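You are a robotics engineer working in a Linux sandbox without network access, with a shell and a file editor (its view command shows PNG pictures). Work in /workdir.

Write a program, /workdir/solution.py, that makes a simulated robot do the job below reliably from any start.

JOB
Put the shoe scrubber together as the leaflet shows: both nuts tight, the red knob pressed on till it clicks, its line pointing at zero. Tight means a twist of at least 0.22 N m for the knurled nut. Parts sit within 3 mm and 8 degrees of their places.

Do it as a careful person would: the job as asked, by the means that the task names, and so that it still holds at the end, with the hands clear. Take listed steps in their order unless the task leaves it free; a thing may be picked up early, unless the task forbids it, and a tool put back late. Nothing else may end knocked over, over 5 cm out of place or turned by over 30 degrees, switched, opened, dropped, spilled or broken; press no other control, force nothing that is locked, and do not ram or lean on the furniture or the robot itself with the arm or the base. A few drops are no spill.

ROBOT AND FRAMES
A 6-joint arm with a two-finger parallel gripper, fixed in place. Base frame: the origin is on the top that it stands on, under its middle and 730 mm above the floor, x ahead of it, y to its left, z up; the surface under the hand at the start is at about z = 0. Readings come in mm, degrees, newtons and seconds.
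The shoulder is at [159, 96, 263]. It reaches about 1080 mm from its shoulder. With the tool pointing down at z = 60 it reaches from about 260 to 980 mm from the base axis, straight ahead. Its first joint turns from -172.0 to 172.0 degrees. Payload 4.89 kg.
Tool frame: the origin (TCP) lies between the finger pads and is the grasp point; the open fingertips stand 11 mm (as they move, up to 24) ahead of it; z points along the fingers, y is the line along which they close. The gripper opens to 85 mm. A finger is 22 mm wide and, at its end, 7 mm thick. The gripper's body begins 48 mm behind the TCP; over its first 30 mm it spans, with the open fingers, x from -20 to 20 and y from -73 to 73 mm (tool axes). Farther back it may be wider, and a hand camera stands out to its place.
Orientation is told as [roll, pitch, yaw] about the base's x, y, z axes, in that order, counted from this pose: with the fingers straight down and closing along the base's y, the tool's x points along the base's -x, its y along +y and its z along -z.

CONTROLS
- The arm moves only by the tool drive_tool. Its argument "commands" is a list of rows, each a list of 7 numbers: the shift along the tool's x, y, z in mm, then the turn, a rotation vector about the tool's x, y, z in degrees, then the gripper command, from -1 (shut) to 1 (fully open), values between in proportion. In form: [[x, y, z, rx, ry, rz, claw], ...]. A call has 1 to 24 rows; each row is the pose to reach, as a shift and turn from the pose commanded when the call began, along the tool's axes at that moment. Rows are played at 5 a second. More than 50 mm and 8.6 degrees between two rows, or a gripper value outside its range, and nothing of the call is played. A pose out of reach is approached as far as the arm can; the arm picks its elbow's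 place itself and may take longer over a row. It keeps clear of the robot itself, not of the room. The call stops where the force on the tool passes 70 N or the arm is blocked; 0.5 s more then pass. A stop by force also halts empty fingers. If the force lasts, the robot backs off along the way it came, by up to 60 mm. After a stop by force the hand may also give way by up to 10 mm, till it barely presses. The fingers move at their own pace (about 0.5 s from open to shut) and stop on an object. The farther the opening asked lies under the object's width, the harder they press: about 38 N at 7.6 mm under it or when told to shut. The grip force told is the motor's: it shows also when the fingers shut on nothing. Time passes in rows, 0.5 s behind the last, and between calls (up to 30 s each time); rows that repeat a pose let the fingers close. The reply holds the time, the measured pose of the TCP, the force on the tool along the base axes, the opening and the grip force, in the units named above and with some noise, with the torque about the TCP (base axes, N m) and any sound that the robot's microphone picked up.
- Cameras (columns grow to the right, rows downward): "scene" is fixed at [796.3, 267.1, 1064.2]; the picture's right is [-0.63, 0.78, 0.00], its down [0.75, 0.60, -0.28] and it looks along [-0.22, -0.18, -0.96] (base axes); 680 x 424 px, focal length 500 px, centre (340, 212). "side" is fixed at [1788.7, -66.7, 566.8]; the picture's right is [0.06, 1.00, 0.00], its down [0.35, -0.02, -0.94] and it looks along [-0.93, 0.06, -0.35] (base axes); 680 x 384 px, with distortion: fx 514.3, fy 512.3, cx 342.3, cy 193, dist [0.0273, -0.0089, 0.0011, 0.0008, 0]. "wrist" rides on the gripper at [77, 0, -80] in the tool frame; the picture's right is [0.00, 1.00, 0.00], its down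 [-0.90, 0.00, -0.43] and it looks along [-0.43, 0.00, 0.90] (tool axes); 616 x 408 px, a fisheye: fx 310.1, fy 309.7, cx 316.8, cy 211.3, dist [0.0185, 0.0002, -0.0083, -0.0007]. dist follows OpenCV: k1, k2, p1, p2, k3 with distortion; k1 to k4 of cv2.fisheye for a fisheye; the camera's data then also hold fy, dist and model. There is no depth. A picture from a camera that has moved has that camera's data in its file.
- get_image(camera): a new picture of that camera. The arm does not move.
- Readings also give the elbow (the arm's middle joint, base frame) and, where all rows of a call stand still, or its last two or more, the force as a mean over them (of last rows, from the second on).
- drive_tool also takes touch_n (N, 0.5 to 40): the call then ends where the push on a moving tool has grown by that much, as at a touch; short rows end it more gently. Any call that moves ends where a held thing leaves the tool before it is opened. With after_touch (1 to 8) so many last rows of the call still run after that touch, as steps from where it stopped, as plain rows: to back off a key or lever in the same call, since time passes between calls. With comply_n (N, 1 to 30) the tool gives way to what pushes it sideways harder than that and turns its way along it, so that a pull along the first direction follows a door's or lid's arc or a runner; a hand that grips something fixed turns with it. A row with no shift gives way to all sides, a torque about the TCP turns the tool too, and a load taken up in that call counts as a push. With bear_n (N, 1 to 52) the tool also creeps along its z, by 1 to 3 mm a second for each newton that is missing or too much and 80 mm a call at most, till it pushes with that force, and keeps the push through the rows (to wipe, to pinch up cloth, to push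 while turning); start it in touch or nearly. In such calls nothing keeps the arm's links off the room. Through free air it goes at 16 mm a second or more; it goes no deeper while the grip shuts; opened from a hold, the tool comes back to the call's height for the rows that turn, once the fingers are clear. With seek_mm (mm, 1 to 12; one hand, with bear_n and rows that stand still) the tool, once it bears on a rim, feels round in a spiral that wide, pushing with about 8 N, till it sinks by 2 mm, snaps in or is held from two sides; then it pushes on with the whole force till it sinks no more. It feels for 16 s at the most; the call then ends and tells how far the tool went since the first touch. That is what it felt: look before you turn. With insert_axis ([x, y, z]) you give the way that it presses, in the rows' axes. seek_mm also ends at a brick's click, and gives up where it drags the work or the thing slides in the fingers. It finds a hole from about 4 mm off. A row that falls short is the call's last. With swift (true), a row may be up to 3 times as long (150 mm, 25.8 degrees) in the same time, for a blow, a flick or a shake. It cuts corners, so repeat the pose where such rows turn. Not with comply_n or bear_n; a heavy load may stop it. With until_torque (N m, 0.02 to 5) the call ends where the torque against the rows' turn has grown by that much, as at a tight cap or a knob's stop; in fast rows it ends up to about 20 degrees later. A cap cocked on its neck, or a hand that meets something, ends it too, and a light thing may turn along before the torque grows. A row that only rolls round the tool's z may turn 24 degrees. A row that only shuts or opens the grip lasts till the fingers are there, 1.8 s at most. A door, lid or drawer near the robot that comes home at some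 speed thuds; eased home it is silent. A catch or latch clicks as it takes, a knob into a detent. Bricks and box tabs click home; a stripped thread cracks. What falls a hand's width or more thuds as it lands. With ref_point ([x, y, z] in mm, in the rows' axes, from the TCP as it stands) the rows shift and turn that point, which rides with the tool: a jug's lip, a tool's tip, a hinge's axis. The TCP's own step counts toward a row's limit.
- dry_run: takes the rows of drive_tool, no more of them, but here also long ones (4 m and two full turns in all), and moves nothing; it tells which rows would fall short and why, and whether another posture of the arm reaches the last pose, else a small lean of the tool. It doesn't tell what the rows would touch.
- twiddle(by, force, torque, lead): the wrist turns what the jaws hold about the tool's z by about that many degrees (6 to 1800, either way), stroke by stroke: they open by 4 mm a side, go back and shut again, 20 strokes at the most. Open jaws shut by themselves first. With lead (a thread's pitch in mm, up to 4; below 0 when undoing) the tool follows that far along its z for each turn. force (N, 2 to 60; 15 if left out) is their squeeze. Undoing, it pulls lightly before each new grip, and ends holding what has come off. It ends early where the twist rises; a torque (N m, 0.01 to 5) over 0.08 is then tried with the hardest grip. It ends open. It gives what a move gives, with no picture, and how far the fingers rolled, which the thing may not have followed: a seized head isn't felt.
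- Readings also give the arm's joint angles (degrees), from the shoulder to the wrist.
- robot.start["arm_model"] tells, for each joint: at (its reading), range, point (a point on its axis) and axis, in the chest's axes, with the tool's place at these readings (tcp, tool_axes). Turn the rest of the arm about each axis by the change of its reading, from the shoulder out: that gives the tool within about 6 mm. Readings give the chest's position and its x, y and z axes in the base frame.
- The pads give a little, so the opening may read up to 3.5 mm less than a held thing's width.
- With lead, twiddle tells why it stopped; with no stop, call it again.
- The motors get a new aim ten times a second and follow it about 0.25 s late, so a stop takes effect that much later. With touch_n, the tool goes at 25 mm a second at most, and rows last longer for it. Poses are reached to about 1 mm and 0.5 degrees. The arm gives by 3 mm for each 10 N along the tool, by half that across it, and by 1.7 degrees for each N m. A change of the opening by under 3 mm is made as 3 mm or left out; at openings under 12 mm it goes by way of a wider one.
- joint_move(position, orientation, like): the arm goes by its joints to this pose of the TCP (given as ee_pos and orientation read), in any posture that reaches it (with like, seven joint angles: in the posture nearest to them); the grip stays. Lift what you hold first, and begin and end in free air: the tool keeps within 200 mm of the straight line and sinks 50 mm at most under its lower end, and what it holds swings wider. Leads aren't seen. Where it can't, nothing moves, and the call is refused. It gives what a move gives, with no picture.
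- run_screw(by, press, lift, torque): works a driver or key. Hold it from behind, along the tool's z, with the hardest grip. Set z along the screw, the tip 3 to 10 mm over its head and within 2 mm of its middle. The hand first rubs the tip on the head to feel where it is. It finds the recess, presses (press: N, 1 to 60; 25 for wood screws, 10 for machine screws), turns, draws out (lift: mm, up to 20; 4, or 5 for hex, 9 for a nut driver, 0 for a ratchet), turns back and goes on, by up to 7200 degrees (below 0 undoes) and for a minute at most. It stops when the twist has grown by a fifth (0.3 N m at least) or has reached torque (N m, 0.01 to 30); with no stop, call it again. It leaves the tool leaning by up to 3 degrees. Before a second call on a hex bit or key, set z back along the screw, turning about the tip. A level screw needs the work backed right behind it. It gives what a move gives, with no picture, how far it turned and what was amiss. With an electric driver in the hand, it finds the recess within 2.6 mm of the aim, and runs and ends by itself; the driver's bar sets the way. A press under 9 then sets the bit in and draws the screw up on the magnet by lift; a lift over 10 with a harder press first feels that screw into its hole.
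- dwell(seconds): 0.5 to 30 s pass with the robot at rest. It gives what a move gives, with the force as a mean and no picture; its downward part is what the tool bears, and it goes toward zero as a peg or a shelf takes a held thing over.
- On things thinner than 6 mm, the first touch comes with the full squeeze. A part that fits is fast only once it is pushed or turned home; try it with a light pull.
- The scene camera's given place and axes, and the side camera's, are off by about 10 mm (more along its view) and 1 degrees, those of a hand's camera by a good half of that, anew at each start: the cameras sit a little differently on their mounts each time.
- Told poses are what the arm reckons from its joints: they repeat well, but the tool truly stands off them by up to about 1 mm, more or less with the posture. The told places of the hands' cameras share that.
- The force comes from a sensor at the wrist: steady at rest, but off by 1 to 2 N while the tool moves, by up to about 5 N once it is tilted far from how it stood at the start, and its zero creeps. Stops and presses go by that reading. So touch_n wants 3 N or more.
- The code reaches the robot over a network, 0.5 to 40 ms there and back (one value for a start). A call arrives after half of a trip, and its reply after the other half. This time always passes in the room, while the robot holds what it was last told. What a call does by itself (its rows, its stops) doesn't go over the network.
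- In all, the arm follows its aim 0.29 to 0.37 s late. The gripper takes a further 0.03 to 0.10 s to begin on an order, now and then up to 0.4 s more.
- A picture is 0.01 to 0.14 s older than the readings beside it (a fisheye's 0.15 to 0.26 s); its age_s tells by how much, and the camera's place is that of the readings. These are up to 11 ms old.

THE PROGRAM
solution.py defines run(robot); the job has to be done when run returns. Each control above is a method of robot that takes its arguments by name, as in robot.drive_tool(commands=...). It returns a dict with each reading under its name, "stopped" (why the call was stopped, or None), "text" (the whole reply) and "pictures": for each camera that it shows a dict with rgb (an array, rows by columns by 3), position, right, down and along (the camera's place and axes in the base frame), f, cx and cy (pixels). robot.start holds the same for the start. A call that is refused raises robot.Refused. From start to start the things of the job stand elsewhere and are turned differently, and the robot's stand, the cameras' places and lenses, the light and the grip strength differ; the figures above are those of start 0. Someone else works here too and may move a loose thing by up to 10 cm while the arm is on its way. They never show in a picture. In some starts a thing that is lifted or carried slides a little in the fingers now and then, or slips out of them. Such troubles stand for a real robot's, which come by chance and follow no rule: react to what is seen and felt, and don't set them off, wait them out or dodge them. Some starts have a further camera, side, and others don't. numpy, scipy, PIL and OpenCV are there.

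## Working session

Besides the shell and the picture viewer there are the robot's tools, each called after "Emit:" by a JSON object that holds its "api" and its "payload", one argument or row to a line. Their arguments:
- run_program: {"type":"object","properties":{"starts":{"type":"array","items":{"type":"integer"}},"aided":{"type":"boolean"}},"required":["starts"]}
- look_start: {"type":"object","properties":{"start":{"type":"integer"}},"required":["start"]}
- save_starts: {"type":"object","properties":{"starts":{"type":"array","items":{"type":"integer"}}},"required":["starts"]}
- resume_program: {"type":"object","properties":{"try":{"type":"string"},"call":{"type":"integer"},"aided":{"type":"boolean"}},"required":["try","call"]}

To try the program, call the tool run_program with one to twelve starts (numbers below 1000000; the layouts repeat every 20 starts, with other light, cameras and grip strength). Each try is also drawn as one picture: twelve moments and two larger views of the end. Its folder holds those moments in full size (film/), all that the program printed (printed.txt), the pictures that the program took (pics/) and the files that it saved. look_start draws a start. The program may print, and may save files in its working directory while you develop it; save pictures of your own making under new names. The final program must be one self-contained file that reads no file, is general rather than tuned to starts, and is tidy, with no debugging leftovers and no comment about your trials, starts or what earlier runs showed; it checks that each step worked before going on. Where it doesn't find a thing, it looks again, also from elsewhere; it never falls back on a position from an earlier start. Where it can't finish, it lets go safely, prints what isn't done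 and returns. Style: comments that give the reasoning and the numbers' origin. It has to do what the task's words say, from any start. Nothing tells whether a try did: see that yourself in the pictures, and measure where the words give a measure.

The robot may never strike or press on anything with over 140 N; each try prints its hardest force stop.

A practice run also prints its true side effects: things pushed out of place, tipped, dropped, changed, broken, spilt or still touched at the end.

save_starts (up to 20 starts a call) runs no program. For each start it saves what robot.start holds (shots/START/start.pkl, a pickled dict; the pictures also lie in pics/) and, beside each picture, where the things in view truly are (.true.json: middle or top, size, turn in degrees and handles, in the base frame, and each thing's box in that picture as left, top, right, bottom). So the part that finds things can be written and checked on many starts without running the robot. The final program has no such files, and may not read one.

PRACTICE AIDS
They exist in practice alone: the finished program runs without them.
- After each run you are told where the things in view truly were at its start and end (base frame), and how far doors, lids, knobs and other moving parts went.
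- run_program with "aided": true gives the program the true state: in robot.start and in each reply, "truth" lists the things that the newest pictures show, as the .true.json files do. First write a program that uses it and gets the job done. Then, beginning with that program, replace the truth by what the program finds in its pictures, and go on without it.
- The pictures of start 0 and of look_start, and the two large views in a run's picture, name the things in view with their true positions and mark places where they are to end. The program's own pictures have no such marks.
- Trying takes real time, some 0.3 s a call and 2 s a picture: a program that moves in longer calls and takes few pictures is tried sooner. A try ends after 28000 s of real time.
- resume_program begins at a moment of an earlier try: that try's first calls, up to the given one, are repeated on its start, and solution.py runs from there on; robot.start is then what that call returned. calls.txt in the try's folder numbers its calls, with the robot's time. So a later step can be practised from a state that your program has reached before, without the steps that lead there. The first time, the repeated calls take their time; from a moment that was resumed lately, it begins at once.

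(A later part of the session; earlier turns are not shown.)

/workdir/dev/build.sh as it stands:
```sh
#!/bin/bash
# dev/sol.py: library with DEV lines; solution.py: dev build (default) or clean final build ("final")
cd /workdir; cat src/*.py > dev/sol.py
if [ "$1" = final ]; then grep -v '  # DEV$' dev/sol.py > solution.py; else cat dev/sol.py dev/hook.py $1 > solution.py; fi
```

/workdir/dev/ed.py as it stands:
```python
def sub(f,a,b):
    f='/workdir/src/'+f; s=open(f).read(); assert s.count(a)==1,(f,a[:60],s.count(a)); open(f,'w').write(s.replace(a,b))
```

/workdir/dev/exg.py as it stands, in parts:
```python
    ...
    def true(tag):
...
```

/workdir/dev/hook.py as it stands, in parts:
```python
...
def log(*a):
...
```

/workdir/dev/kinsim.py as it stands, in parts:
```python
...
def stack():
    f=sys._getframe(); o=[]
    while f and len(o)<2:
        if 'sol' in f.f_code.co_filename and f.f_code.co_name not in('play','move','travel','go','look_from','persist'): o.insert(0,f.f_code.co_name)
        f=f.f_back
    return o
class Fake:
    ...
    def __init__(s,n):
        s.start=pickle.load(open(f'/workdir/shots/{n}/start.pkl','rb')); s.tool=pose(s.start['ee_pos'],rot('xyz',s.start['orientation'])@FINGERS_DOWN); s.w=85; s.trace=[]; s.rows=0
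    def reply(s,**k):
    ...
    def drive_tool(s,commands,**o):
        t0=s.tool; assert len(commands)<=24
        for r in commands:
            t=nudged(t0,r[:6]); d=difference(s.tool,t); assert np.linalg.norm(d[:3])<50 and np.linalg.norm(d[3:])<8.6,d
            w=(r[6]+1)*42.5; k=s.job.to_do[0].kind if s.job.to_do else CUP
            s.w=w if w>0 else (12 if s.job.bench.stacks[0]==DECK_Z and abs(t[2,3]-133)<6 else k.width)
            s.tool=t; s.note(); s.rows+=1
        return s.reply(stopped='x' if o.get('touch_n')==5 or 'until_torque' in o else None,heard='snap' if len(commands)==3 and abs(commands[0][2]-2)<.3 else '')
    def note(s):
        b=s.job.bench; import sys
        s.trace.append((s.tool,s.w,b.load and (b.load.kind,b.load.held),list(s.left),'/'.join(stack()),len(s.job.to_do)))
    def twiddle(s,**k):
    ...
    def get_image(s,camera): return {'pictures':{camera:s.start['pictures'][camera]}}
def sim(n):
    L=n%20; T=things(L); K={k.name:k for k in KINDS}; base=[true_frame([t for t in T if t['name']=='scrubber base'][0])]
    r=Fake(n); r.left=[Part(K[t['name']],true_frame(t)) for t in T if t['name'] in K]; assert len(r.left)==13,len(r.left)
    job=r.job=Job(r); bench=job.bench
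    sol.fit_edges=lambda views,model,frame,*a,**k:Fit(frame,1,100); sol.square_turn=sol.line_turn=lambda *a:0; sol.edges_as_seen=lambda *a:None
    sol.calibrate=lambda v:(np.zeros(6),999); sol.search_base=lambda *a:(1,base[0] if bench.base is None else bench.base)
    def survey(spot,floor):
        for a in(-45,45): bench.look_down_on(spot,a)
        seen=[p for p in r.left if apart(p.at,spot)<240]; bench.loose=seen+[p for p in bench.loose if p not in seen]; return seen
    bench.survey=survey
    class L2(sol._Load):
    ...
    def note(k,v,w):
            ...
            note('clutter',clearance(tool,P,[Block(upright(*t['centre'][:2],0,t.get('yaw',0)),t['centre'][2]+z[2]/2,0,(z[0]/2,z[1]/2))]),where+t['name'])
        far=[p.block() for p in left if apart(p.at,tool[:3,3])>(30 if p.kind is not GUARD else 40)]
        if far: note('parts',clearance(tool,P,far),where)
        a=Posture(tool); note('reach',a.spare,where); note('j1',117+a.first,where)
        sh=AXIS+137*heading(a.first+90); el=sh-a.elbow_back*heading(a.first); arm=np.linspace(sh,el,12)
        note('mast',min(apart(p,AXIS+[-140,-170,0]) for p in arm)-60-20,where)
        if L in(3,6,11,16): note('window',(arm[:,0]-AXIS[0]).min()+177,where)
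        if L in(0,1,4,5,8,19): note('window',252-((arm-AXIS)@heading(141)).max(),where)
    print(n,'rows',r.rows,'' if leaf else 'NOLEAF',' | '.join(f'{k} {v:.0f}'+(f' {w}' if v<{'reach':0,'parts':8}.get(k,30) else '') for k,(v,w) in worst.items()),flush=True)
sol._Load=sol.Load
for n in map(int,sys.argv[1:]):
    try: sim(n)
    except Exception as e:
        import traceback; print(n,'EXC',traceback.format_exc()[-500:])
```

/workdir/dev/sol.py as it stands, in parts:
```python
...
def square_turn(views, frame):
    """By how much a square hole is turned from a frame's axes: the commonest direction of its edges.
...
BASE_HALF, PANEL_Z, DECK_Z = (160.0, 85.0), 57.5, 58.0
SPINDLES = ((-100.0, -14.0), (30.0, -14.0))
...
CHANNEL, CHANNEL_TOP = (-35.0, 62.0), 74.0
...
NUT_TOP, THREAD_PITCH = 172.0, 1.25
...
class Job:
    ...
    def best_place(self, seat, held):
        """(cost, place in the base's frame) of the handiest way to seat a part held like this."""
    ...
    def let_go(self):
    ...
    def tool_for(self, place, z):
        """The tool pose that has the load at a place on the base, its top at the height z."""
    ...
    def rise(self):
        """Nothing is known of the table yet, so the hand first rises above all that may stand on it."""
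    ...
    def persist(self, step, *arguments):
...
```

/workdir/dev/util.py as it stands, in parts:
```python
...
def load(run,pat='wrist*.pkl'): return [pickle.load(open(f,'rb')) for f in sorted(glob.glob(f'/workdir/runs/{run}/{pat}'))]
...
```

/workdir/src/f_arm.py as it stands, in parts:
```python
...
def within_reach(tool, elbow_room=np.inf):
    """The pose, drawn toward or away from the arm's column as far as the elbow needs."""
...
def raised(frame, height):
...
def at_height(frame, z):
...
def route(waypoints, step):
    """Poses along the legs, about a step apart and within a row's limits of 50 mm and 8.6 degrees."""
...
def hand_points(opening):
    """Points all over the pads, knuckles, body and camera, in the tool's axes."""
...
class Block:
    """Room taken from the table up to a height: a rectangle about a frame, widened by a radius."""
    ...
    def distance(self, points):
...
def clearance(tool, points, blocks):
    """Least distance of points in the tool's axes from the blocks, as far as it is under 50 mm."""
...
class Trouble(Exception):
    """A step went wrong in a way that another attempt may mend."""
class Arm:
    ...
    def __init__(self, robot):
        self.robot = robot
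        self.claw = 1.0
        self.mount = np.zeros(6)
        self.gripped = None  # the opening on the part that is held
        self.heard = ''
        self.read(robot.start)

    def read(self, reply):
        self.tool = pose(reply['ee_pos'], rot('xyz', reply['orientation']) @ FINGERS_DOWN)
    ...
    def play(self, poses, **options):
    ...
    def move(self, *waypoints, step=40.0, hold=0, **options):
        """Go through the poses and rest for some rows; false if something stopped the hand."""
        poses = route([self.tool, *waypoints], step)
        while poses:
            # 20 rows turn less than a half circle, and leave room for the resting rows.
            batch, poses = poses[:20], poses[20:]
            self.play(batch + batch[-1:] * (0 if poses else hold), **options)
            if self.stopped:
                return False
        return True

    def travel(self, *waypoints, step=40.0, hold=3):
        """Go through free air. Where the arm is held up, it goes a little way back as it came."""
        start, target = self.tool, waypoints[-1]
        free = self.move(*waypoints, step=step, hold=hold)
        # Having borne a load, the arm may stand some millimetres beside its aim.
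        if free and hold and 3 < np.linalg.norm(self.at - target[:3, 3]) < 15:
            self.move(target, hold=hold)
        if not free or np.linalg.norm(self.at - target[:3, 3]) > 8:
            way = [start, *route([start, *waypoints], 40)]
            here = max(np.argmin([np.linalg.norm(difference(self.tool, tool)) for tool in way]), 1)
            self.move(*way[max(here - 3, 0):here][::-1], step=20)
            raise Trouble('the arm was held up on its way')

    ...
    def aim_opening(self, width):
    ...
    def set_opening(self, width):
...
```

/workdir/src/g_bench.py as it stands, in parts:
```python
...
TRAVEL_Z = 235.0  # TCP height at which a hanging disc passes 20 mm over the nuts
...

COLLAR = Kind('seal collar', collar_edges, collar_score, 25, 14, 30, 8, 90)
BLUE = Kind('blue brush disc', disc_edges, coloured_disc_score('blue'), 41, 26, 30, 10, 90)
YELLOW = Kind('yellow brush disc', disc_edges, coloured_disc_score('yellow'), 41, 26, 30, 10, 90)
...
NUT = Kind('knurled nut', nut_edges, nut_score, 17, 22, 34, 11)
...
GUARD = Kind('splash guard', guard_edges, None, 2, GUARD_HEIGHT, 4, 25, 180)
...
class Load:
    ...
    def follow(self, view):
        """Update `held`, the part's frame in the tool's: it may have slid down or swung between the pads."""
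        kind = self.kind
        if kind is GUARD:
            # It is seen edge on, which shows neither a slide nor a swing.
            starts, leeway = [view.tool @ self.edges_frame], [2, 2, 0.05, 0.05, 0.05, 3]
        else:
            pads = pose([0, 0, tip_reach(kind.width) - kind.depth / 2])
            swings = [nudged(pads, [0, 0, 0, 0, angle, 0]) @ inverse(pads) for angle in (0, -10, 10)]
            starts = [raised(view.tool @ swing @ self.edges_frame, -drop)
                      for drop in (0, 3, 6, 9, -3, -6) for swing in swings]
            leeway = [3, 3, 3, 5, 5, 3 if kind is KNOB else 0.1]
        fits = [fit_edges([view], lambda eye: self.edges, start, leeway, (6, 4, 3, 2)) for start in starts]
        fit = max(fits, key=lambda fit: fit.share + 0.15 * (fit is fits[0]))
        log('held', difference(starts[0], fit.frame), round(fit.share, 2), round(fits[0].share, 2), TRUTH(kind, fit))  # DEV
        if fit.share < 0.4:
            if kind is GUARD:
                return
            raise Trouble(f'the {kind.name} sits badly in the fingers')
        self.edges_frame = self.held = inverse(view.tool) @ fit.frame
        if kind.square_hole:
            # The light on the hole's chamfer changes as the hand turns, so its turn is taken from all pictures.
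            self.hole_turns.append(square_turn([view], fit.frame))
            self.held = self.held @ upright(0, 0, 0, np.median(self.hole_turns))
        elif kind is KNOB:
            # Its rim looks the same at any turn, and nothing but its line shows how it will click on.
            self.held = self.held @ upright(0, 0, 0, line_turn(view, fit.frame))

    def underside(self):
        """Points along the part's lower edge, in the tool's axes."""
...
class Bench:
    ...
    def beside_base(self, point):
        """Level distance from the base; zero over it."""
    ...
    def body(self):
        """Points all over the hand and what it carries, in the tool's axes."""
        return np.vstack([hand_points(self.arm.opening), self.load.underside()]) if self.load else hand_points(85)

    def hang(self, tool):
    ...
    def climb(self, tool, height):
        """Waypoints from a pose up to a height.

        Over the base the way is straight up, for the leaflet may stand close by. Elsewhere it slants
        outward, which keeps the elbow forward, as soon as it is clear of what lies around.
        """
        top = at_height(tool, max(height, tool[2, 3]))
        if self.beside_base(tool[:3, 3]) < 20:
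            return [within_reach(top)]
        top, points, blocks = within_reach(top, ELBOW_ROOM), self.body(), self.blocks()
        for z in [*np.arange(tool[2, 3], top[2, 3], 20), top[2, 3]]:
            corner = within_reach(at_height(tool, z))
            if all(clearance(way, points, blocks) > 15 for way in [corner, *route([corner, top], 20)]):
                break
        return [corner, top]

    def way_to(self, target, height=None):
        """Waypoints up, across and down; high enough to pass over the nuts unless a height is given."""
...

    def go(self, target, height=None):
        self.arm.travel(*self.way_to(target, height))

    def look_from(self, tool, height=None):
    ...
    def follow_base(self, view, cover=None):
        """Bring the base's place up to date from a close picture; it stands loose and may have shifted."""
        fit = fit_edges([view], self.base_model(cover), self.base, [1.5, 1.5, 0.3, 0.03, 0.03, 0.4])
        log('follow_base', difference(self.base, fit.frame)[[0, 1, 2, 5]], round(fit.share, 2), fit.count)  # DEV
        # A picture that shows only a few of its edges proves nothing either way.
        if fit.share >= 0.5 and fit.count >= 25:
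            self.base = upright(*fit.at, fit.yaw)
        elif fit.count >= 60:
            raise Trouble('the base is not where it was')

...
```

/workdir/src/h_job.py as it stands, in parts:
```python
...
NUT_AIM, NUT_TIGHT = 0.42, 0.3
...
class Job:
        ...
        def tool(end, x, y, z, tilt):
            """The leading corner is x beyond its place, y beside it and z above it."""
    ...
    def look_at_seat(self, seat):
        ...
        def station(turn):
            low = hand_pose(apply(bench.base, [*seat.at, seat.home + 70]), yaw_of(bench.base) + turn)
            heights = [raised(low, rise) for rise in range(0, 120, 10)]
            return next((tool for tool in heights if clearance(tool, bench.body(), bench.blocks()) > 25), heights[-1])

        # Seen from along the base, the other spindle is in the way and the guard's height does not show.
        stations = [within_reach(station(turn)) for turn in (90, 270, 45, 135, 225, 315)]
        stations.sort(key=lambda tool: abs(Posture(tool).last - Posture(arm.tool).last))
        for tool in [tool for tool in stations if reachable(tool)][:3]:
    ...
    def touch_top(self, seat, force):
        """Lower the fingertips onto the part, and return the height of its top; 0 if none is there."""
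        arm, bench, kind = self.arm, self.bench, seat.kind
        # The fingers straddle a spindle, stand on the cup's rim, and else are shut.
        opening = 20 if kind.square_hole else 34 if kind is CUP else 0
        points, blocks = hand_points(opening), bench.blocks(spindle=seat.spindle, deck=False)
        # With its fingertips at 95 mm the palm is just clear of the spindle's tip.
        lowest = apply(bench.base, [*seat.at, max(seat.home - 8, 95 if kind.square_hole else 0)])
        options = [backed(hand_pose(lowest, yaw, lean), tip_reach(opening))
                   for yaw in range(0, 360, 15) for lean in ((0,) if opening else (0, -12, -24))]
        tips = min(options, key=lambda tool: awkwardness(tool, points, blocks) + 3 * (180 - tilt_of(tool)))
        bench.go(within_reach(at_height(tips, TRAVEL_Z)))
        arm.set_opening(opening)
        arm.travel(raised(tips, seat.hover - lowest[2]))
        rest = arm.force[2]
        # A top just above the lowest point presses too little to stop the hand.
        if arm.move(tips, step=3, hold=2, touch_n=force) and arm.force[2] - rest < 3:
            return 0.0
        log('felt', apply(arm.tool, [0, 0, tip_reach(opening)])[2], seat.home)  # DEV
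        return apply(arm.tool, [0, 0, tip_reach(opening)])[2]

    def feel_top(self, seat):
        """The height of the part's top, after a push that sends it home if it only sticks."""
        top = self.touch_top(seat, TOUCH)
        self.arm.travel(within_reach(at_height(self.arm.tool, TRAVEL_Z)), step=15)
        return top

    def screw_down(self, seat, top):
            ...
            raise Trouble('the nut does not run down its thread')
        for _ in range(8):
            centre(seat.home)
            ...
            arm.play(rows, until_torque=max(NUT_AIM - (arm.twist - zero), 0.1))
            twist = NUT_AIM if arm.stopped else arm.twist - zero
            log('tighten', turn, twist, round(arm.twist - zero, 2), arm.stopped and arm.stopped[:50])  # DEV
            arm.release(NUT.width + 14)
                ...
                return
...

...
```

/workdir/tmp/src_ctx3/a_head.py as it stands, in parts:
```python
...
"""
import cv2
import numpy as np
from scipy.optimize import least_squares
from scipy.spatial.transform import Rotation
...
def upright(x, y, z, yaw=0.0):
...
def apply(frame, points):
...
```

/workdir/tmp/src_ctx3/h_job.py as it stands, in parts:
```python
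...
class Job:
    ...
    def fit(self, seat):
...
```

```bash
cd /workdir/dev; cp -r ../src ../tmp/src_ctx5a; cat > e1.py <<'EOF'
from ed import sub
sub('a_head.py','''"""
import cv2
''','''"""
from itertools import groupby

import cv2
''')
# --- arm
sub('f_arm.py','''        self.heard = ''
        self.read(robot.start)
''','''        self.heard = ''
        self.longest_step = 40.0
        self.read(robot.start)
''')
sub('f_arm.py','''        poses = route([self.tool, *waypoints], step)
        while poses:
''','''        poses = route([self.tool, *waypoints], min(step, self.longest_step))
        while poses:
''')
sub('f_arm.py','''        if free and hold and 3 < np.linalg.norm(self.at - target[:3, 3]) < 15:
            self.move(target, hold=hold)
        if not free or np.linalg.norm(self.at - target[:3, 3]) > 8:
''','''        if free and 3 < np.linalg.norm(self.at - target[:3, 3]) < 25:
            free = self.move(target, step=10, hold=hold)
        if not free:
            # Something unseen stands about, so from now on the arm goes at 50 mm a second at most.
            self.longest_step = 10.0
        if not free or np.linalg.norm(self.at - target[:3, 3]) > 8:
''')
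sub('f_arm.py','''        self.gripped = None
        self.set_opening(width)
''','''        self.gripped = None
        self.aim_opening(width)
        # A pressing arm is sprung by about 1 mm for each 2 N, which would else stay in its aim.
        self.play([raised(self.tool, max(self.force[2] - 6, 0) / 2)] * 4)
''')
# --- bench
sub('g_bench.py','''        """Points all over the hand and what it carries, in the tool's axes."""
        return np.vstack([hand_points(self.arm.opening), self.load.underside()]) if self.load else hand_points(85)
''','''        """Points all over the hand and what it carries, in the tool's axes. Empty fingers may be about to open."""
        other = self.load.underside() if self.load else hand_points(42.5 * (self.arm.claw + 1))
        return np.vstack([hand_points(self.arm.opening), other])
''')
sub('g_bench.py','''        Over the base the way is straight up, for the leaflet may stand close by. Elsewhere it slants
        outward, which keeps the elbow forward, as soon as it is clear of what lies around.
        """
        top = at_height(tool, max(height, tool[2, 3]))
        if self.beside_base(tool[:3, 3]) < 20:
            return [within_reach(top)]
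''','''        Over the base the way is as straight up as the reach allows, for the leaflet may stand close by.
        Elsewhere it slants outward, which keeps the elbow forward, as soon as it is clear of what lies around.
        """
        top = at_height(tool, max(height, tool[2, 3]))
        if self.beside_base(tool[:3, 3]) < 20:
            return [within_reach(at_height(tool, z)) for z in [*np.arange(tool[2, 3] + 36, top[2, 3], 36), top[2, 3]]]
''')
sub('g_bench.py','''    def go(self, target, height=None):
        self.arm.travel(*self.way_to(target, height))
''','''    def steer(self, *waypoints):
        """Within 15 mm of anything the hand goes slowly and stops at a touch; a knock at full speed reaches 140 N."""
        arm, points, blocks = self.arm, self.body(), self.blocks()
        way = [arm.tool, *route([arm.tool, *waypoints], 40)]
        near = [clearance(tool, points, blocks) < 15 for tool in way]
        for slow, legs in groupby(range(1, len(way)), key=lambda leg: near[leg - 1] or near[leg]):
            poses = [way[leg] for leg in legs]
            if not slow:
                arm.travel(*poses)
            elif not arm.move(*poses, step=5, hold=2, touch_n=15):
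                raise Trouble('the hand met something on its way')

    def go(self, target, height=None):
        self.steer(*self.way_to(target, height))

    def go_up(self):
        self.steer(*self.climb(self.arm.tool, TRAVEL_Z))
''')
sub('g_bench.py','''            # The light on the hole's chamfer changes as the hand turns, so its turn is taken from all pictures.
            self.hole_turns.append(square_turn([view], fit.frame))
            self.held = self.held @ upright(0, 0, 0, np.median(self.hole_turns))
''','''            # The light on the hole's chamfer changes as the hand turns, so its turn is taken from three pictures.
            self.hole_turns.append(square_turn([view], fit.frame))
            self.held = self.held @ upright(0, 0, 0, np.median(self.hole_turns[-3:]))
''')
# --- job
sub('h_job.py','''            heights = [raised(low, rise) for rise in range(0, 120, 10)]
            return next((tool for tool in heights if clearance(tool, bench.body(), bench.blocks()) > 25), heights[-1])

        # Seen from along the base, the other spindle is in the way and the guard's height does not show.
        stations = [within_reach(station(turn)) for turn in (90, 270, 45, 135, 225, 315)]
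''','''            heights = [within_reach(raised(low, rise)) for rise in range(0, 120, 10)]
            return next((tool for tool in heights if clearance(tool, bench.body(), bench.blocks()) > 25), heights[-1])

        # Wide open, the fingers leave the view free and stand well clear on both sides of a spindle.
        bench.go_up()
        arm.set_opening(85)
        # Seen from along the base, the other spindle is in the way and the guard's height does not show.
        stations = [station(turn) for turn in (90, 270, 45, 135, 225, 315)]
''')
sub('h_job.py','''        arm.travel(raised(tips, seat.hover - lowest[2]))
''','''        bench.steer(raised(tips, seat.hover - lowest[2]))
''')
sub('h_job.py','''        self.arm.travel(within_reach(at_height(self.arm.tool, TRAVEL_Z)), step=15)
        return top
''','''        self.bench.go_up()
        return top
''')
sub('h_job.py','''            twist = NUT_AIM if arm.stopped else arm.twist - zero
''','''            twist = NUT_AIM if 'torque' in str(arm.stopped) else arm.twist - zero
''')
EOF
python e1.py; cd ..; dev/build.sh; cd dev
python - <<'EOF'
s=open('kinsim.py').read()
s=s.replace("s.tool=t; s.note(); s.rows+=1","s.slow=bool(o); s.size=np.linalg.norm(d[:3]); s.tool=t; s.note(); s.rows+=1")
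s=s.replace("s.trace=[]; s.rows=0","s.trace=[]; s.rows=0; s.slow=True; s.size=0; s.fast=(1e9,''); s.gentle=(1e9,''); s.calls=0")
s=s.replace("        t0=s.tool; assert","        s.calls+=1; t0=s.tool; assert")
s=s.replace("""        s.trace.append(""","""        if b.base is not None:
            P=apply(s.tool,hand_points(s.w)); B=[Block(b.base,DECK_Z,0,BASE_HALF),Block(b.base@upright(*CHANNEL,0),DECK_Z+110 if b.guard_in else 74,2 if b.guard_in else 8,(100,0))]
            for at,top in zip(SPINDLES,b.stacks):
                f=b.base@upright(*at,0); B+=[Block(f,164,8.5),Block(f,top-12,41),Block(f,top,15)]
            c=min(k.distance(P).min() for k in B); w='/'.join(stack())+f':{13-len(s.job.to_do)}'
            if s.size>16 and not s.slow and c<s.fast[0]: s.fast=(c,w)
            if 'steer' in sys._getframe().f_back.f_back.f_back.f_back.f_code.co_name and c<s.gentle[0]: s.gentle=(c,w)
        s.trace.append(""")
s=s.replace("'look_from','persist'","'look_from','persist','steer','go_up'")
s=s.replace("print(n,'rows',r.rows,","print(n,'rows',r.rows,'calls',r.calls,'FAST %.0f %s'%r.fast,'SLOW %.0f %s'%r.gentle,'|',")
open('kinsim.py','w').write(s)
EOF
(python kinsim.py 18 38 9 29 0 12 > ../tmp/k1.txt 2>&1 & python kinsim.py 3 16 7 13 2 5 > ../tmp/k2.txt 2>&1; wait); cat ../tmp/k1.txt ../tmp/k2.txt
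```

```text
Attempt 1: the nut would not come tight.
Attempt 2: the nut would not come tight.
Attempt 3: the nut would not come tight.
Attempt 4: the nut would not come tight.
Attempt 5: the nut would not come tight.
Attempt 6: the nut would not come tight.
Attempt 7: the nut would not come tight.
Attempt 8: the nut would not come tight.
18 EXC Traceback (most recent call last):
  File "/workdir/dev/kinsim.py", line 81, in <module>
    try: sim(n)
         ~~~^^^
  File "/workdir/dev/kinsim.py", line 55, in sim
    job.assemble(); job.stand_clear()
    ~~~~~~~~~~~~^^
  File "/workdir/dev/sol.py", line 1889, in assemble
    self.persist(self.attempt, seat)
    ~~~~~~~~~~~~^^^^^^^^^^^^^^^^^^^^
  File "/workdir/dev/sol.py", line 1881, in persist
    raise Unfinished(f'{ATTEMPTS} attempts failed')
sol.Unfinished: 8 attempts failed

Attempt 1: the nut would not come tight.
Attempt 2: the nut would not come tight.
Attempt 3: the nut would not come tight.
Attempt 4: the nut would not come tight.
Attempt 5: the nut would not come tight.
Attempt 6: the nut would not come tight.
Attempt 7: the nut would not come tight.
Attempt 8: the nut would not come tight.
38 EXC Traceback (most recent call last):
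  File "/workdir/dev/kinsim.py", line 81, in <module>
    try: sim(n)
         ~~~^^^
  File "/workdir/dev/kinsim.py", line 55, in sim
    job.assemble(); job.stand_clear()
    ~~~~~~~~~~~~^^
  File "/workdir/dev/sol.py", line 1889, in assemble
    self.persist(self.attempt, seat)
    ~~~~~~~~~~~~^^^^^^^^^^^^^^^^^^^^
  File "/workdir/dev/sol.py", line 1881, in persist
    raise Unfinished(f'{ATTEMPTS} attempts failed')
sol.Unfinished: 8 attempts failed

Attempt 1: the nut would not come tight.
Attempt 2: the nut would not come tight.
Attempt 3: the nut would not come tight.
Attempt 4: the nut would not come tight.
Attempt 5: the nut would not come tight.
Attempt 6: the nut would not come tight.
Attempt 7: the nut would not come tight.
Attempt 8: the nut would not come tight.
9 EXC Traceback (most recent call last):
  File "/workdir/dev/kinsim.py", line 81, in <module>
    try: sim(n)
         ~~~^^^
  File "/workdir/dev/kinsim.py", line 55, in sim
    job.assemble(); job.stand_clear()
    ~~~~~~~~~~~~^^
  File "/workdir/dev/sol.py", line 1889, in assemble
    self.persist(self.attempt, seat)
    ~~~~~~~~~~~~^^^^^^^^^^^^^^^^^^^^
  File "/workdir/dev/sol.py", line 1881, in persist
    raise Unfinished(f'{ATTEMPTS} attempts failed')
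sol.Unfinished: 8 attempts failed

Attempt 1: the nut would not come tight.
Attempt 2: the nut would not come tight.
Attempt 3: the nut would not come tight.
Attempt 4: the nut would not come tight.
Attempt 5: the nut would not come tight.
Attempt 6: the nut would not come tight.
Attempt 7: the nut would not come tight.
Attempt 8: the nut would not come tight.
29 EXC Traceback (most recent call last):
  File "/workdir/dev/kinsim.py", line 81, in <module>
    try: sim(n)
         ~~~^^^
  File "/workdir/dev/kinsim.py", line 55, in sim
    job.assemble(); job.stand_clear()
    ~~~~~~~~~~~~^^
  File "/workdir/dev/sol.py", line 1889, in assemble
    self.persist(self.attempt, seat)
    ~~~~~~~~~~~~^^^^^^^^^^^^^^^^^^^^
  File "/workdir/dev/sol.py", line 1881, in persist
    raise Unfinished(f'{ATTEMPTS} attempts failed')
sol.Unfinished: 8 attempts failed

Attempt 1: the nut would not come tight.
Attempt 2: the nut would not come tight.
Attempt 3: the nut would not come tight.
Attempt 4: the nut would not come tight.
Attempt 5: the nut would not come tight.
Attempt 6: the nut would not come tight.
Attempt 7: the nut would not come tight.
Attempt 8: the nut would not come tight.
0 EXC Traceback (most recent call last):
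  File "/workdir/dev/kinsim.py", line 81, in <module>
    try: sim(n)
         ~~~^^^
  File "/workdir/dev/kinsim.py", line 55, in sim
    job.assemble(); job.stand_clear()
    ~~~~~~~~~~~~^^
  File "/workdir/dev/sol.py", line 1889, in assemble
    self.persist(self.attempt, seat)
    ~~~~~~~~~~~~^^^^^^^^^^^^^^^^^^^^
  File "/workdir/dev/sol.py", line 1881, in persist
    raise Unfinished(f'{ATTEMPTS} attempts failed')
sol.Unfinished: 8 attempts failed

Attempt 1: the nut would not come tight.
Attempt 2: the nut would not come tight.
Attempt 3: the nut would not come tight.
Attempt 4: the nut would not come tight.
Attempt 5: the nut would not come tight.
Attempt 6: the nut would not come tight.
Attempt 7: the nut would not come tight.
Attempt 8: the nut would not come tight.
12 EXC Traceback (most recent call last):
  File "/workdir/dev/kinsim.py", line 81, in <module>
    try: sim(n)
         ~~~^^^
  File "/workdir/dev/kinsim.py", line 55, in sim
    job.assemble(); job.stand_clear()
    ~~~~~~~~~~~~^^
  File "/workdir/dev/sol.py", line 1889, in assemble
    self.persist(self.attempt, seat)
    ~~~~~~~~~~~~^^^^^^^^^^^^^^^^^^^^
  File "/workdir/dev/sol.py", line 1881, in persist
    raise Unfinished(f'{ATTEMPTS} attempts failed')
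sol.Unfinished: 8 attempts failed

Attempt 1: the nut would not come tight.
Attempt 2: the nut would not come tight.
Attempt 3: the nut would not come tight.
Attempt 4: the nut would not come tight.
Attempt 5: the nut would not come tight.
Attempt 6: the nut would not come tight.
Attempt 7: the nut would not come tight.
Attempt 8: the nut would not come tight.
3 EXC Traceback (most recent call last):
  File "/workdir/dev/kinsim.py", line 81, in <module>
    try: sim(n)
         ~~~^^^
  File "/workdir/dev/kinsim.py", line 55, in sim
    job.assemble(); job.stand_clear()
    ~~~~~~~~~~~~^^
  File "/workdir/dev/sol.py", line 1889, in assemble
    self.persist(self.attempt, seat)
    ~~~~~~~~~~~~^^^^^^^^^^^^^^^^^^^^
  File "/workdir/dev/sol.py", line 1881, in persist
    raise Unfinished(f'{ATTEMPTS} attempts failed')
sol.Unfinished: 8 attempts failed

Attempt 1: the nut would not come tight.
Attempt 2: the nut would not come tight.
Attempt 3: the nut would not come tight.
Attempt 4: the nut would not come tight.
Attempt 5: the nut would not come tight.
Attempt 6: the nut would not come tight.
Attempt 7: the nut would not come tight.
Attempt 8: the nut would not come tight.
16 EXC Traceback (most recent call last):
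  File "/workdir/dev/kinsim.py", line 81, in <module>
    try: sim(n)
         ~~~^^^
  File "/workdir/dev/kinsim.py", line 55, in sim
    job.assemble(); job.stand_clear()
    ~~~~~~~~~~~~^^
  File "/workdir/dev/sol.py", line 1889, in assemble
    self.persist(self.attempt, seat)
    ~~~~~~~~~~~~^^^^^^^^^^^^^^^^^^^^
  File "/workdir/dev/sol.py", line 1881, in persist
    raise Unfinished(f'{ATTEMPTS} attempts failed')
sol.Unfinished: 8 attempts failed

Attempt 1: the nut would not come tight.
Attempt 2: the nut would not come tight.
Attempt 3: the nut would not come tight.
Attempt 4: the nut would not come tight.
Attempt 5: the nut would not come tight.
Attempt 6: the nut would not come tight.
Attempt 7: the nut would not come tight.
Attempt 8: the nut would not come tight.
7 EXC Traceback (most recent call last):
  File "/workdir/dev/kinsim.py", line 81, in <module>
    try: sim(n)
         ~~~^^^
  File "/workdir/dev/kinsim.py", line 55, in sim
    job.assemble(); job.stand_clear()
    ~~~~~~~~~~~~^^
  File "/workdir/dev/sol.py", line 1889, in assemble
    self.persist(self.attempt, seat)
    ~~~~~~~~~~~~^^^^^^^^^^^^^^^^^^^^
  File "/workdir/dev/sol.py", line 1881, in persist
    raise Unfinished(f'{ATTEMPTS} attempts failed')
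sol.Unfinished: 8 attempts failed

Attempt 1: the nut would not come tight.
Attempt 2: the nut would not come tight.
Attempt 3: the nut would not come tight.
Attempt 4: the nut would not come tight.
Attempt 5: the nut would not come tight.
Attempt 6: the nut would not come tight.
Attempt 7: the nut would not come tight.
Attempt 8: the nut would not come tight.
13 EXC Traceback (most recent call last):
  File "/workdir/dev/kinsim.py", line 81, in <module>
    try: sim(n)
         ~~~^^^
  File "/workdir/dev/kinsim.py", line 55, in sim
    job.assemble(); job.stand_clear()
    ~~~~~~~~~~~~^^
  File "/workdir/dev/sol.py", line 1889, in assemble
    self.persist(self.attempt, seat)
    ~~~~~~~~~~~~^^^^^^^^^^^^^^^^^^^^
  File "/workdir/dev/sol.py", line 1881, in persist
    raise Unfinished(f'{ATTEMPTS} attempts failed')
sol.Unfinished: 8 attempts failed

Attempt 1: the nut would not come tight.
Attempt 2: the nut would not come tight.
Attempt 3: the nut would not come tight.
Attempt 4: the nut would not come tight.
Attempt 5: the nut would not come tight.
Attempt 6: the nut would not come tight.
Attempt 7: the nut would not come tight.
Attempt 8: the nut would not come tight.
2 EXC Traceback (most recent call last):
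  File "/workdir/dev/kinsim.py", line 81, in <module>
    try: sim(n)
         ~~~^^^
  File "/workdir/dev/kinsim.py", line 55, in sim
    job.assemble(); job.stand_clear()
    ~~~~~~~~~~~~^^
  File "/workdir/dev/sol.py", line 1889, in assemble
    self.persist(self.attempt, seat)
    ~~~~~~~~~~~~^^^^^^^^^^^^^^^^^^^^
  File "/workdir/dev/sol.py", line 1881, in persist
    raise Unfinished(f'{ATTEMPTS} attempts failed')
sol.Unfinished: 8 attempts failed

Attempt 1: the nut would not come tight.
Attempt 2: the nut would not come tight.
Attempt 3: the nut would not come tight.
Attempt 4: the nut would not come tight.
Attempt 5: the nut would not come tight.
Attempt 6: the nut would not come tight.
Attempt 7: the nut would not come tight.
Attempt 8: the nut would not come tight.
5 EXC Traceback (most recent call last):
  File "/workdir/dev/kinsim.py", line 81, in <module>
    try: sim(n)
         ~~~^^^
  File "/workdir/dev/kinsim.py", line 55, in sim
    job.assemble(); job.stand_clear()
    ~~~~~~~~~~~~^^
  File "/workdir/dev/sol.py", line 1889, in assemble
    self.persist(self.attempt, seat)
    ~~~~~~~~~~~~^^^^^^^^^^^^^^^^^^^^
  File "/workdir/dev/sol.py", line 1881, in persist
    raise Unfinished(f'{ATTEMPTS} attempts failed')
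sol.Unfinished: 8 attempts failed
```

```bash
cd /workdir/dev; sed -i "s/stopped='x' if o.get/stopped='torque' if o.get/" kinsim.py; (python kinsim.py 18 38 9 29 0 12 > ../tmp/k1.txt 2>&1 & python kinsim.py 3 16 7 13 2 5 > ../tmp/k2.txt 2>&1; wait); cat ../tmp/k1.txt ../tmp/k2.txt | cut -c1-260 | head -30
```

```text
18 rows 2740 calls 274 FAST 14 prepare/make_room:0 SLOW 6 attempt/look_at_seat:3 |  leaf 35 | clutter 50 | parts 18 | reach 4 | j1 9 bring/take:11 | mast 151
38 rows 2803 calls 279 FAST 14 prepare/make_room:0 SLOW 6 attempt/look_at_seat:3 |  leaf 35 | clutter 50 | parts 18 | reach 4 | j1 9 bring/take:11 | mast 151
9 rows 2463 calls 260 FAST 28 press_home/touch_top:11 SLOW 6 attempt/look_at_seat:3 |  leaf 98 | parts 20 | reach 6 | j1 27 find/look_down_on:11 | mast 139
29 rows 2466 calls 259 FAST 28 press_home/touch_top:11 SLOW 6 attempt/look_at_seat:3 |  leaf 98 | parts 20 | reach 6 | j1 27 find/look_down_on:11 | mast 139
0 rows 2438 calls 256 FAST 22 press_home/touch_top:11 SLOW 6 attempt/look_at_seat:3 |  leaf 12 assemble/rise:0 | clutter 46 | parts 19 | reach 9 | j1 71 | mast 167 | window 107
12 rows 2431 calls 255 FAST 30 press_home/touch_top:11 SLOW 6 attempt/look_at_seat:2 |  leaf 112 | parts 17 | reach 5 | j1 15 bring/take:11 | mast 158
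3 rows 2366 calls 254 FAST 26 press_home/touch_top:11 SLOW 6 attempt/look_at_seat:2 |  leaf 37 | parts 19 | reach 5 | j1 127 | mast 107 | window 33
16 rows 2547 calls 260 FAST 22 press_home/touch_top:11 SLOW 6 attempt/look_at_seat:2 |  leaf 82 | clutter 47 | parts 20 | reach 5 | j1 126 | mast 109 | window 33
7 rows 2467 calls 257 FAST 22 press_home/touch_top:11 SLOW 6 attempt/look_at_seat:2 |  leaf 107 | parts 10 | reach 4 | j1 8 assemble/rise:0 | mast 135
13 rows 2394 calls 254 FAST 21 press_home/touch_top:11 SLOW 6 attempt/look_at_seat:2 |  leaf 81 | parts 17 | reach 5 | j1 25 find/look_down_on:11 | mast 190
2 rows 2379 calls 252 FAST 26 press_home/touch_top:11 SLOW 6 attempt/look_at_seat:3 |  leaf 69 | clutter 49 | parts 19 | reach 5 | j1 26 find/look_down_on:11 | mast 194
5 rows 2412 calls 254 FAST 30 press_home/touch_top:11 SLOW 6 attempt/look_at_seat:2 |  leaf 47 | parts 20 | reach 5 | j1 80 | mast 178 | window 105
```

```bash
cd /workdir/dev; cat > t1.py <<'EOF'
import re,glob
def nums(s): return [float(x) for x in re.findall(r'-?\d+\.?\d*(?:e-?\d+)?',s)]
for f in sorted(glob.glob('/workdir/runs/019*/log.txt')+glob.glob('/workdir/runs/02[03]*/log.txt')):
    out=[];i=0
    for l in open(f):
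        if l.startswith('grip '): grip=l.split()[1]; 
        if l.startswith('gripped'): i=0
        if l.startswith('held') and 'ERR' in l and '019' not in f:
            n=nums(l); i+=1
            if abs(n[2])>1.5 or n[-1]>=3 or abs(n[0])>1.5: out.append(f'{grip}#{i} d{n[:3]} r{n[3:5]} tilt{n[-1]:.0f} err{n[8:11]}')
    if out: print(f.split('/')[-2],*out,sep='\n    ')
EOF
python t1.py
python - <<'EOF'
s=open('kinsim.py').read()
if 'YAW' not in s:
    s=s.replace("    r=Fake(n);","    if YAW is not None: base[0]=base[0]@upright(0,0,0,YAW)\n    r=Fake(n);")
    s=s.replace("for n in map(int,sys.argv[1:]):\n","for a in sys.argv[1:]:\n    n=int(a.split(':')[0]); YAW=int(a.split(':')[1]) if ':' in a else None; print(a,end=' ')\n")
    s=s.replace("import traceback; print(n,'EXC',traceback.format_exc()[-500:])","import traceback; print(n,'EXC',traceback.format_exc()[-160:].replace(chr(10),' '))")
    s=s.replace("sol._Load=sol.Load","sol._Load=sol.Load; sol.ATTEMPTS=2")
open('kinsim.py','w').write(s)
EOF
nohup python kinsim.py 18:45 18:90 18:135 18:180 18:225 18:270 18:315 9:45 9:90 9:135 9:180 9:225 9:270 16:60 16:120 16:180 16:240 12:60 12:120 12:180 12:240 0:90 0:180 0:270 > ../tmp/k1.txt 2>&1 &
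```

```text
020_start124
    blue#3 d[1.57, 1.03, -4.43] r[0.67, 4.61] tilt1 err[1.2, -0.9, -3.0]
    blue#2 d[-0.32, -0.72, -2.25] r[1.21, -0.56] tilt1 err[0.2, -1.1, -1.1]
    splash#4 d[-0.01, 0.38, -0.0] r[-0.0, 0.0] tilt6 err[-4.5, -4.5, -3.8]
020_start129
    splash#4 d[-1.16, -0.03, 0.0] r[-0.0, 0.0] tilt6 err[0.4, -3.9, -2.7]
023_start132
    white#3 d[-0.47, -0.21, -1.45] r[0.33, -2.93] tilt3 err[0.5, 1.6, 0.5]
023_start136
    blue#2 d[-0.16, -0.05, -3.67] r[0.05, 0.11] tilt1 err[-0.7, -0.3, -1.8]
    knurled#1 d[0.01, -0.33, -0.24] r[-0.06, -0.07] tilt9 err[-0.8, 1.3, -0.6]
023_start141
    blue#3 d[-1.31, 0.41, 2.72] r[1.56, -3.17] tilt0 err[-1.4, -0.9, 1.5]
023_start143
    blue#3 d[0.22, 0.13, -0.04] r[0.56, -0.4] tilt5 err[-1.2, 0.3, 0.9]
023_start145
    seal#3 d[1.43, 1.2, -2.52] r[-1.82, 1.29] tilt0 err[1.3, -0.5, -3.5]
023_start147
    white#2 d[-0.44, 0.49, -2.92] r[-0.25, 1.5] tilt1 err[0.5, -0.1, 3.1]
    white#3 d[0.56, -0.05, -1.62] r[0.66, 2.07] tilt1 err[1.0, -0.2, 1.9]
```

```bash
cd /workdir/dev; cat > t1.py <<'EOF'
import re,glob,numpy as np
np.set_printoptions(suppress=True,precision=2,linewidth=200)
def nums(s): return [float(x) for x in re.findall(r'-?\d+\.?\d*(?:e-?\d+)?',s)]
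R=[]
for f in sorted(glob.glob('/workdir/runs/02[03]*/log.txt')):
    prev=''
    for l in open(f):
        if l.startswith('grip '): grip=l.split()[1]
        if l.startswith('follow_base'):
            n=nums(l); R.append((n[-2],n[-1],prev.startswith('held')))
            if n[-2]<0.5 or n[-1]<25: print(f.split('/')[-2],grip,'held' if prev.startswith('held') else 'seat',n[-2:],end=' | ')
        prev=l
R=np.array(R); print(); print(len(R),'count pct',np.percentile(R[:,1],[0,1,5,25,50]),'share pct',np.percentile(R[:,0],[0,1,5,25,50]))
EOF
python t1.py; cat nonut.py; cat ../tmp/k1.txt | cut -c1-250
```

```text
020_start124 splash held [1.0, 10.0] | 020_start124 splash held [1.0, 18.0] | 020_start124 splash held [1.0, 10.0] | 020_start124 splash held [0.5, 12.0] | 020_start126 splash held [1.0, 6.0] | 020_start129 splash held [1.0, 8.0] | 020_start129 splash held [1.0, 18.0] | 020_start129 splash held [1.0, 18.0] | 020_start129 splash held [1.0, 18.0] | 020_start130 splash held [1.0, 24.0] | 020_start131 speed held [1.0, 19.0] | 020_start134 splash held [0.85, 20.0] | 020_start137 splash held [1.0, 23.0] | 023_start118 blue held [0.41, 29.0] | 023_start118 blue held [0.45, 31.0] | 023_start120 splash held [1.0, 10.0] | 023_start120 splash held [1.0, 13.0] | 023_start130 splash held [0.96, 24.0] | 023_start132 speed held [1.0, 9.0] | 023_start136 splash held [1.0, 19.0] | 023_start136 speed held [1.0, 11.0] | 023_start143 speed held [1.0, 6.0] | 023_start145 speed held [1.0, 14.0] | 
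694 count pct [  6.    10.93  41.65 101.   142.5 ] share pct [0.41 0.61 0.69 0.8  0.88]
Job.screw_down=lambda self,seat: self.let_go(NUT)
18:45 18 rows 2586 calls 269 FAST 14 prepare/make_room:0 SLOW 6 attempt/look_at_seat:3 |  leaf 69 | clutter 50 | parts 18 | reach 2 | j1 15 bring/take:11 | mast 164
```

```bash
cd /workdir/dev; cat > e1.py <<'EOF'
from ed import sub
sub('g_bench.py','''        # A picture that shows only a few of its edges proves nothing either way.
        if fit.share >= 0.5 and fit.count >= 25:
            self.base = upright(*fit.at, fit.yaw)
        elif fit.count >= 60:
''','''        # A picture that shows only a few of its edges is no good for measuring, and proves less.
        if fit.share >= 0.5 and fit.count >= 25:
            self.base = upright(*fit.at, fit.yaw)
        elif fit.count >= 60 or (fit.count >= 6 and fit.share < 0.3):
''')
sub('g_bench.py',"collar_score, 25, 14, 30, 8, 90)","collar_score, 25, 14, 30, 10.5, 90)")
s=open('/workdir/src/g_bench.py').read().replace("41, 26, 30, 10, 90)","41, 26, 30, 11, 90)"); open('/workdir/src/g_bench.py','w').write(s)
EOF
python e1.py; grep -n "90)$" ../src/g_bench.py
cat > inject.py <<'EOF'
# fault injection (dev only): PLAN[start] = {part name: fault}; nuts are not screwed down
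import os
START=int(os.getcwd().split('start')[-1])
ALL=('seal collar','blue brush disc','knurled nut','splash guard','speed knob','soap cup')
PLANS=[{k:'lift' for k in ALL},
       {'seal collar':'stick','blue brush disc':'stick','knurled nut':'base','splash guard':'base','speed knob':'back','soap cup':'back'},
       {'seal collar':'base','blue brush disc':'back','knurled nut':'back','splash guard':'back','speed knob':'hover','soap cup':'hover'},
       {'seal collar':'hover','blue brush disc':'hover','knurled nut':'hover','splash guard':'hover'},
       {'seal collar':'carry','blue brush disc':'carry'},
       {'knurled nut':'carry','soap cup':'carry'},
       {'speed knob':'carry','splash guard':'carry'}]
PLAN=dict(PLANS[START%7])
_leaflet=leaflet
def leaflet():
    seats=[s for s in _leaflet() if s.kind.name in PLAN and s.spindle in (None,START%2)]
    for s in seats:
        if s.kind is NUT: s.home=s.release
        if s.kind is BLUE and 'seal collar' not in PLAN: s.home-=14
    return seats
Job.screw_down=lambda self,seat,top: None
def _where(job,kind,tag):
    job.arm.robot.get_image(camera='scene'); a=job.arm.robot.true(kind.name); job.arm.robot.get_image(camera='wrist'); a+=job.arm.robot.true(kind.name)
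    log('INJECT',tag,kind.name,job.arm.at,sorted({(tuple(t['centre']),t['tilt']) for t in a}))
def _drop(job,kind):
    arm=job.arm; r=arm.robot
    r.drive_tool(commands=[[0,0,0,0,0,0,(kind.width+8)/42.5-1]]*4); reply=r.drive_tool(commands=[[0,0,0,0,0,0,-1]]*4)
    _where(job,kind,'drop'); arm.read(reply)
def _is(kind,fault):
    if PLAN.get(kind.name)==fault: del PLAN[kind.name]; return True
_carry,_feed,_feed_guard,_over=Job.carry,Job.feed,Job.feed_guard,Job.over_last_grip
def over(self):
    kind=self.bench.load.kind
    if _is(kind,'lift'): self.arm.move(raised(self.arm.tool,25),step=12,hold=2); _drop(self,kind)
    return _over(self)
def carry(self,seat):
    kind,bench=seat.kind,self.bench
    if _is(kind,'carry'):
        way=route([self.arm.tool,*bench.way_to(within_reach(self.tool_for(self.best_place(seat,bench.load.held)[1],NUT_TOP+20+kind.height+(40 if kind is GUARD else 0))))],40)
        self.arm.move(*way[:len(way)*(2+START//7%2)//4],hold=1); _drop(self,kind)
    if _is(kind,'base'): log('INJECT base'); bench.base=bench.base@upright(35,-30,0,9)
    if _is(kind,'back'): log('INJECT back'); _carry(self,seat); seat.carries=2; raise Trouble('injected')
    place=_carry(self,seat)
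    if _is(kind,'hover'): _drop(self,kind)
    if _is(kind,'stick'):
        self.arm.move(self.tool_for(place@upright(0,0,0,30),seat.caught-6),step=3,touch_n=8); self.let_go(); _where(self,kind,'stick'); raise Trouble('injected')
    return place
Job.carry,Job.over_last_grip=carry,over
_assemble=Job.assemble
def assemble(self):
    if 'splash guard' in PLAN: return _assemble(self)
    self.rise(); self.persist(self.prepare)
    while self.to_do:
        seat=self.to_do[0]; self.persist(self.attempt,seat); self.to_do.pop(0)
        if seat.kind.square_hole: self.bench.stacks[seat.spindle]=seat.home
Job.assemble=assemble
EOF
cd ..; dev/build.sh dev/inject.py; python -c "
for s in (161,162,163,164,165,166,167,170,172,175): print(s,s%20,s%7,end=' | ')"
```

```text
25:COLLAR = Kind('seal collar', collar_edges, collar_score, 25, 14, 30, 10.5, 90)
26:BLUE = Kind('blue brush disc', disc_edges, coloured_disc_score('blue'), 41, 26, 30, 11, 90)
27:YELLOW = Kind('yellow brush disc', disc_edges, coloured_disc_score('yellow'), 41, 26, 30, 11, 90)
28:WHITE = Kind('white brush disc', disc_edges, white_disc_score, 41, 26, 30, 11, 90)
224:        at = spot + aside * heading(facing_yaw(spot) + 90)
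161 1 0 | 162 2 1 | 163 3 2 | 164 4 3 | 165 5 4 | 166 6 5 | 167 7 6 | 170 10 2 | 172 12 4 | 175 15 0 | 
```

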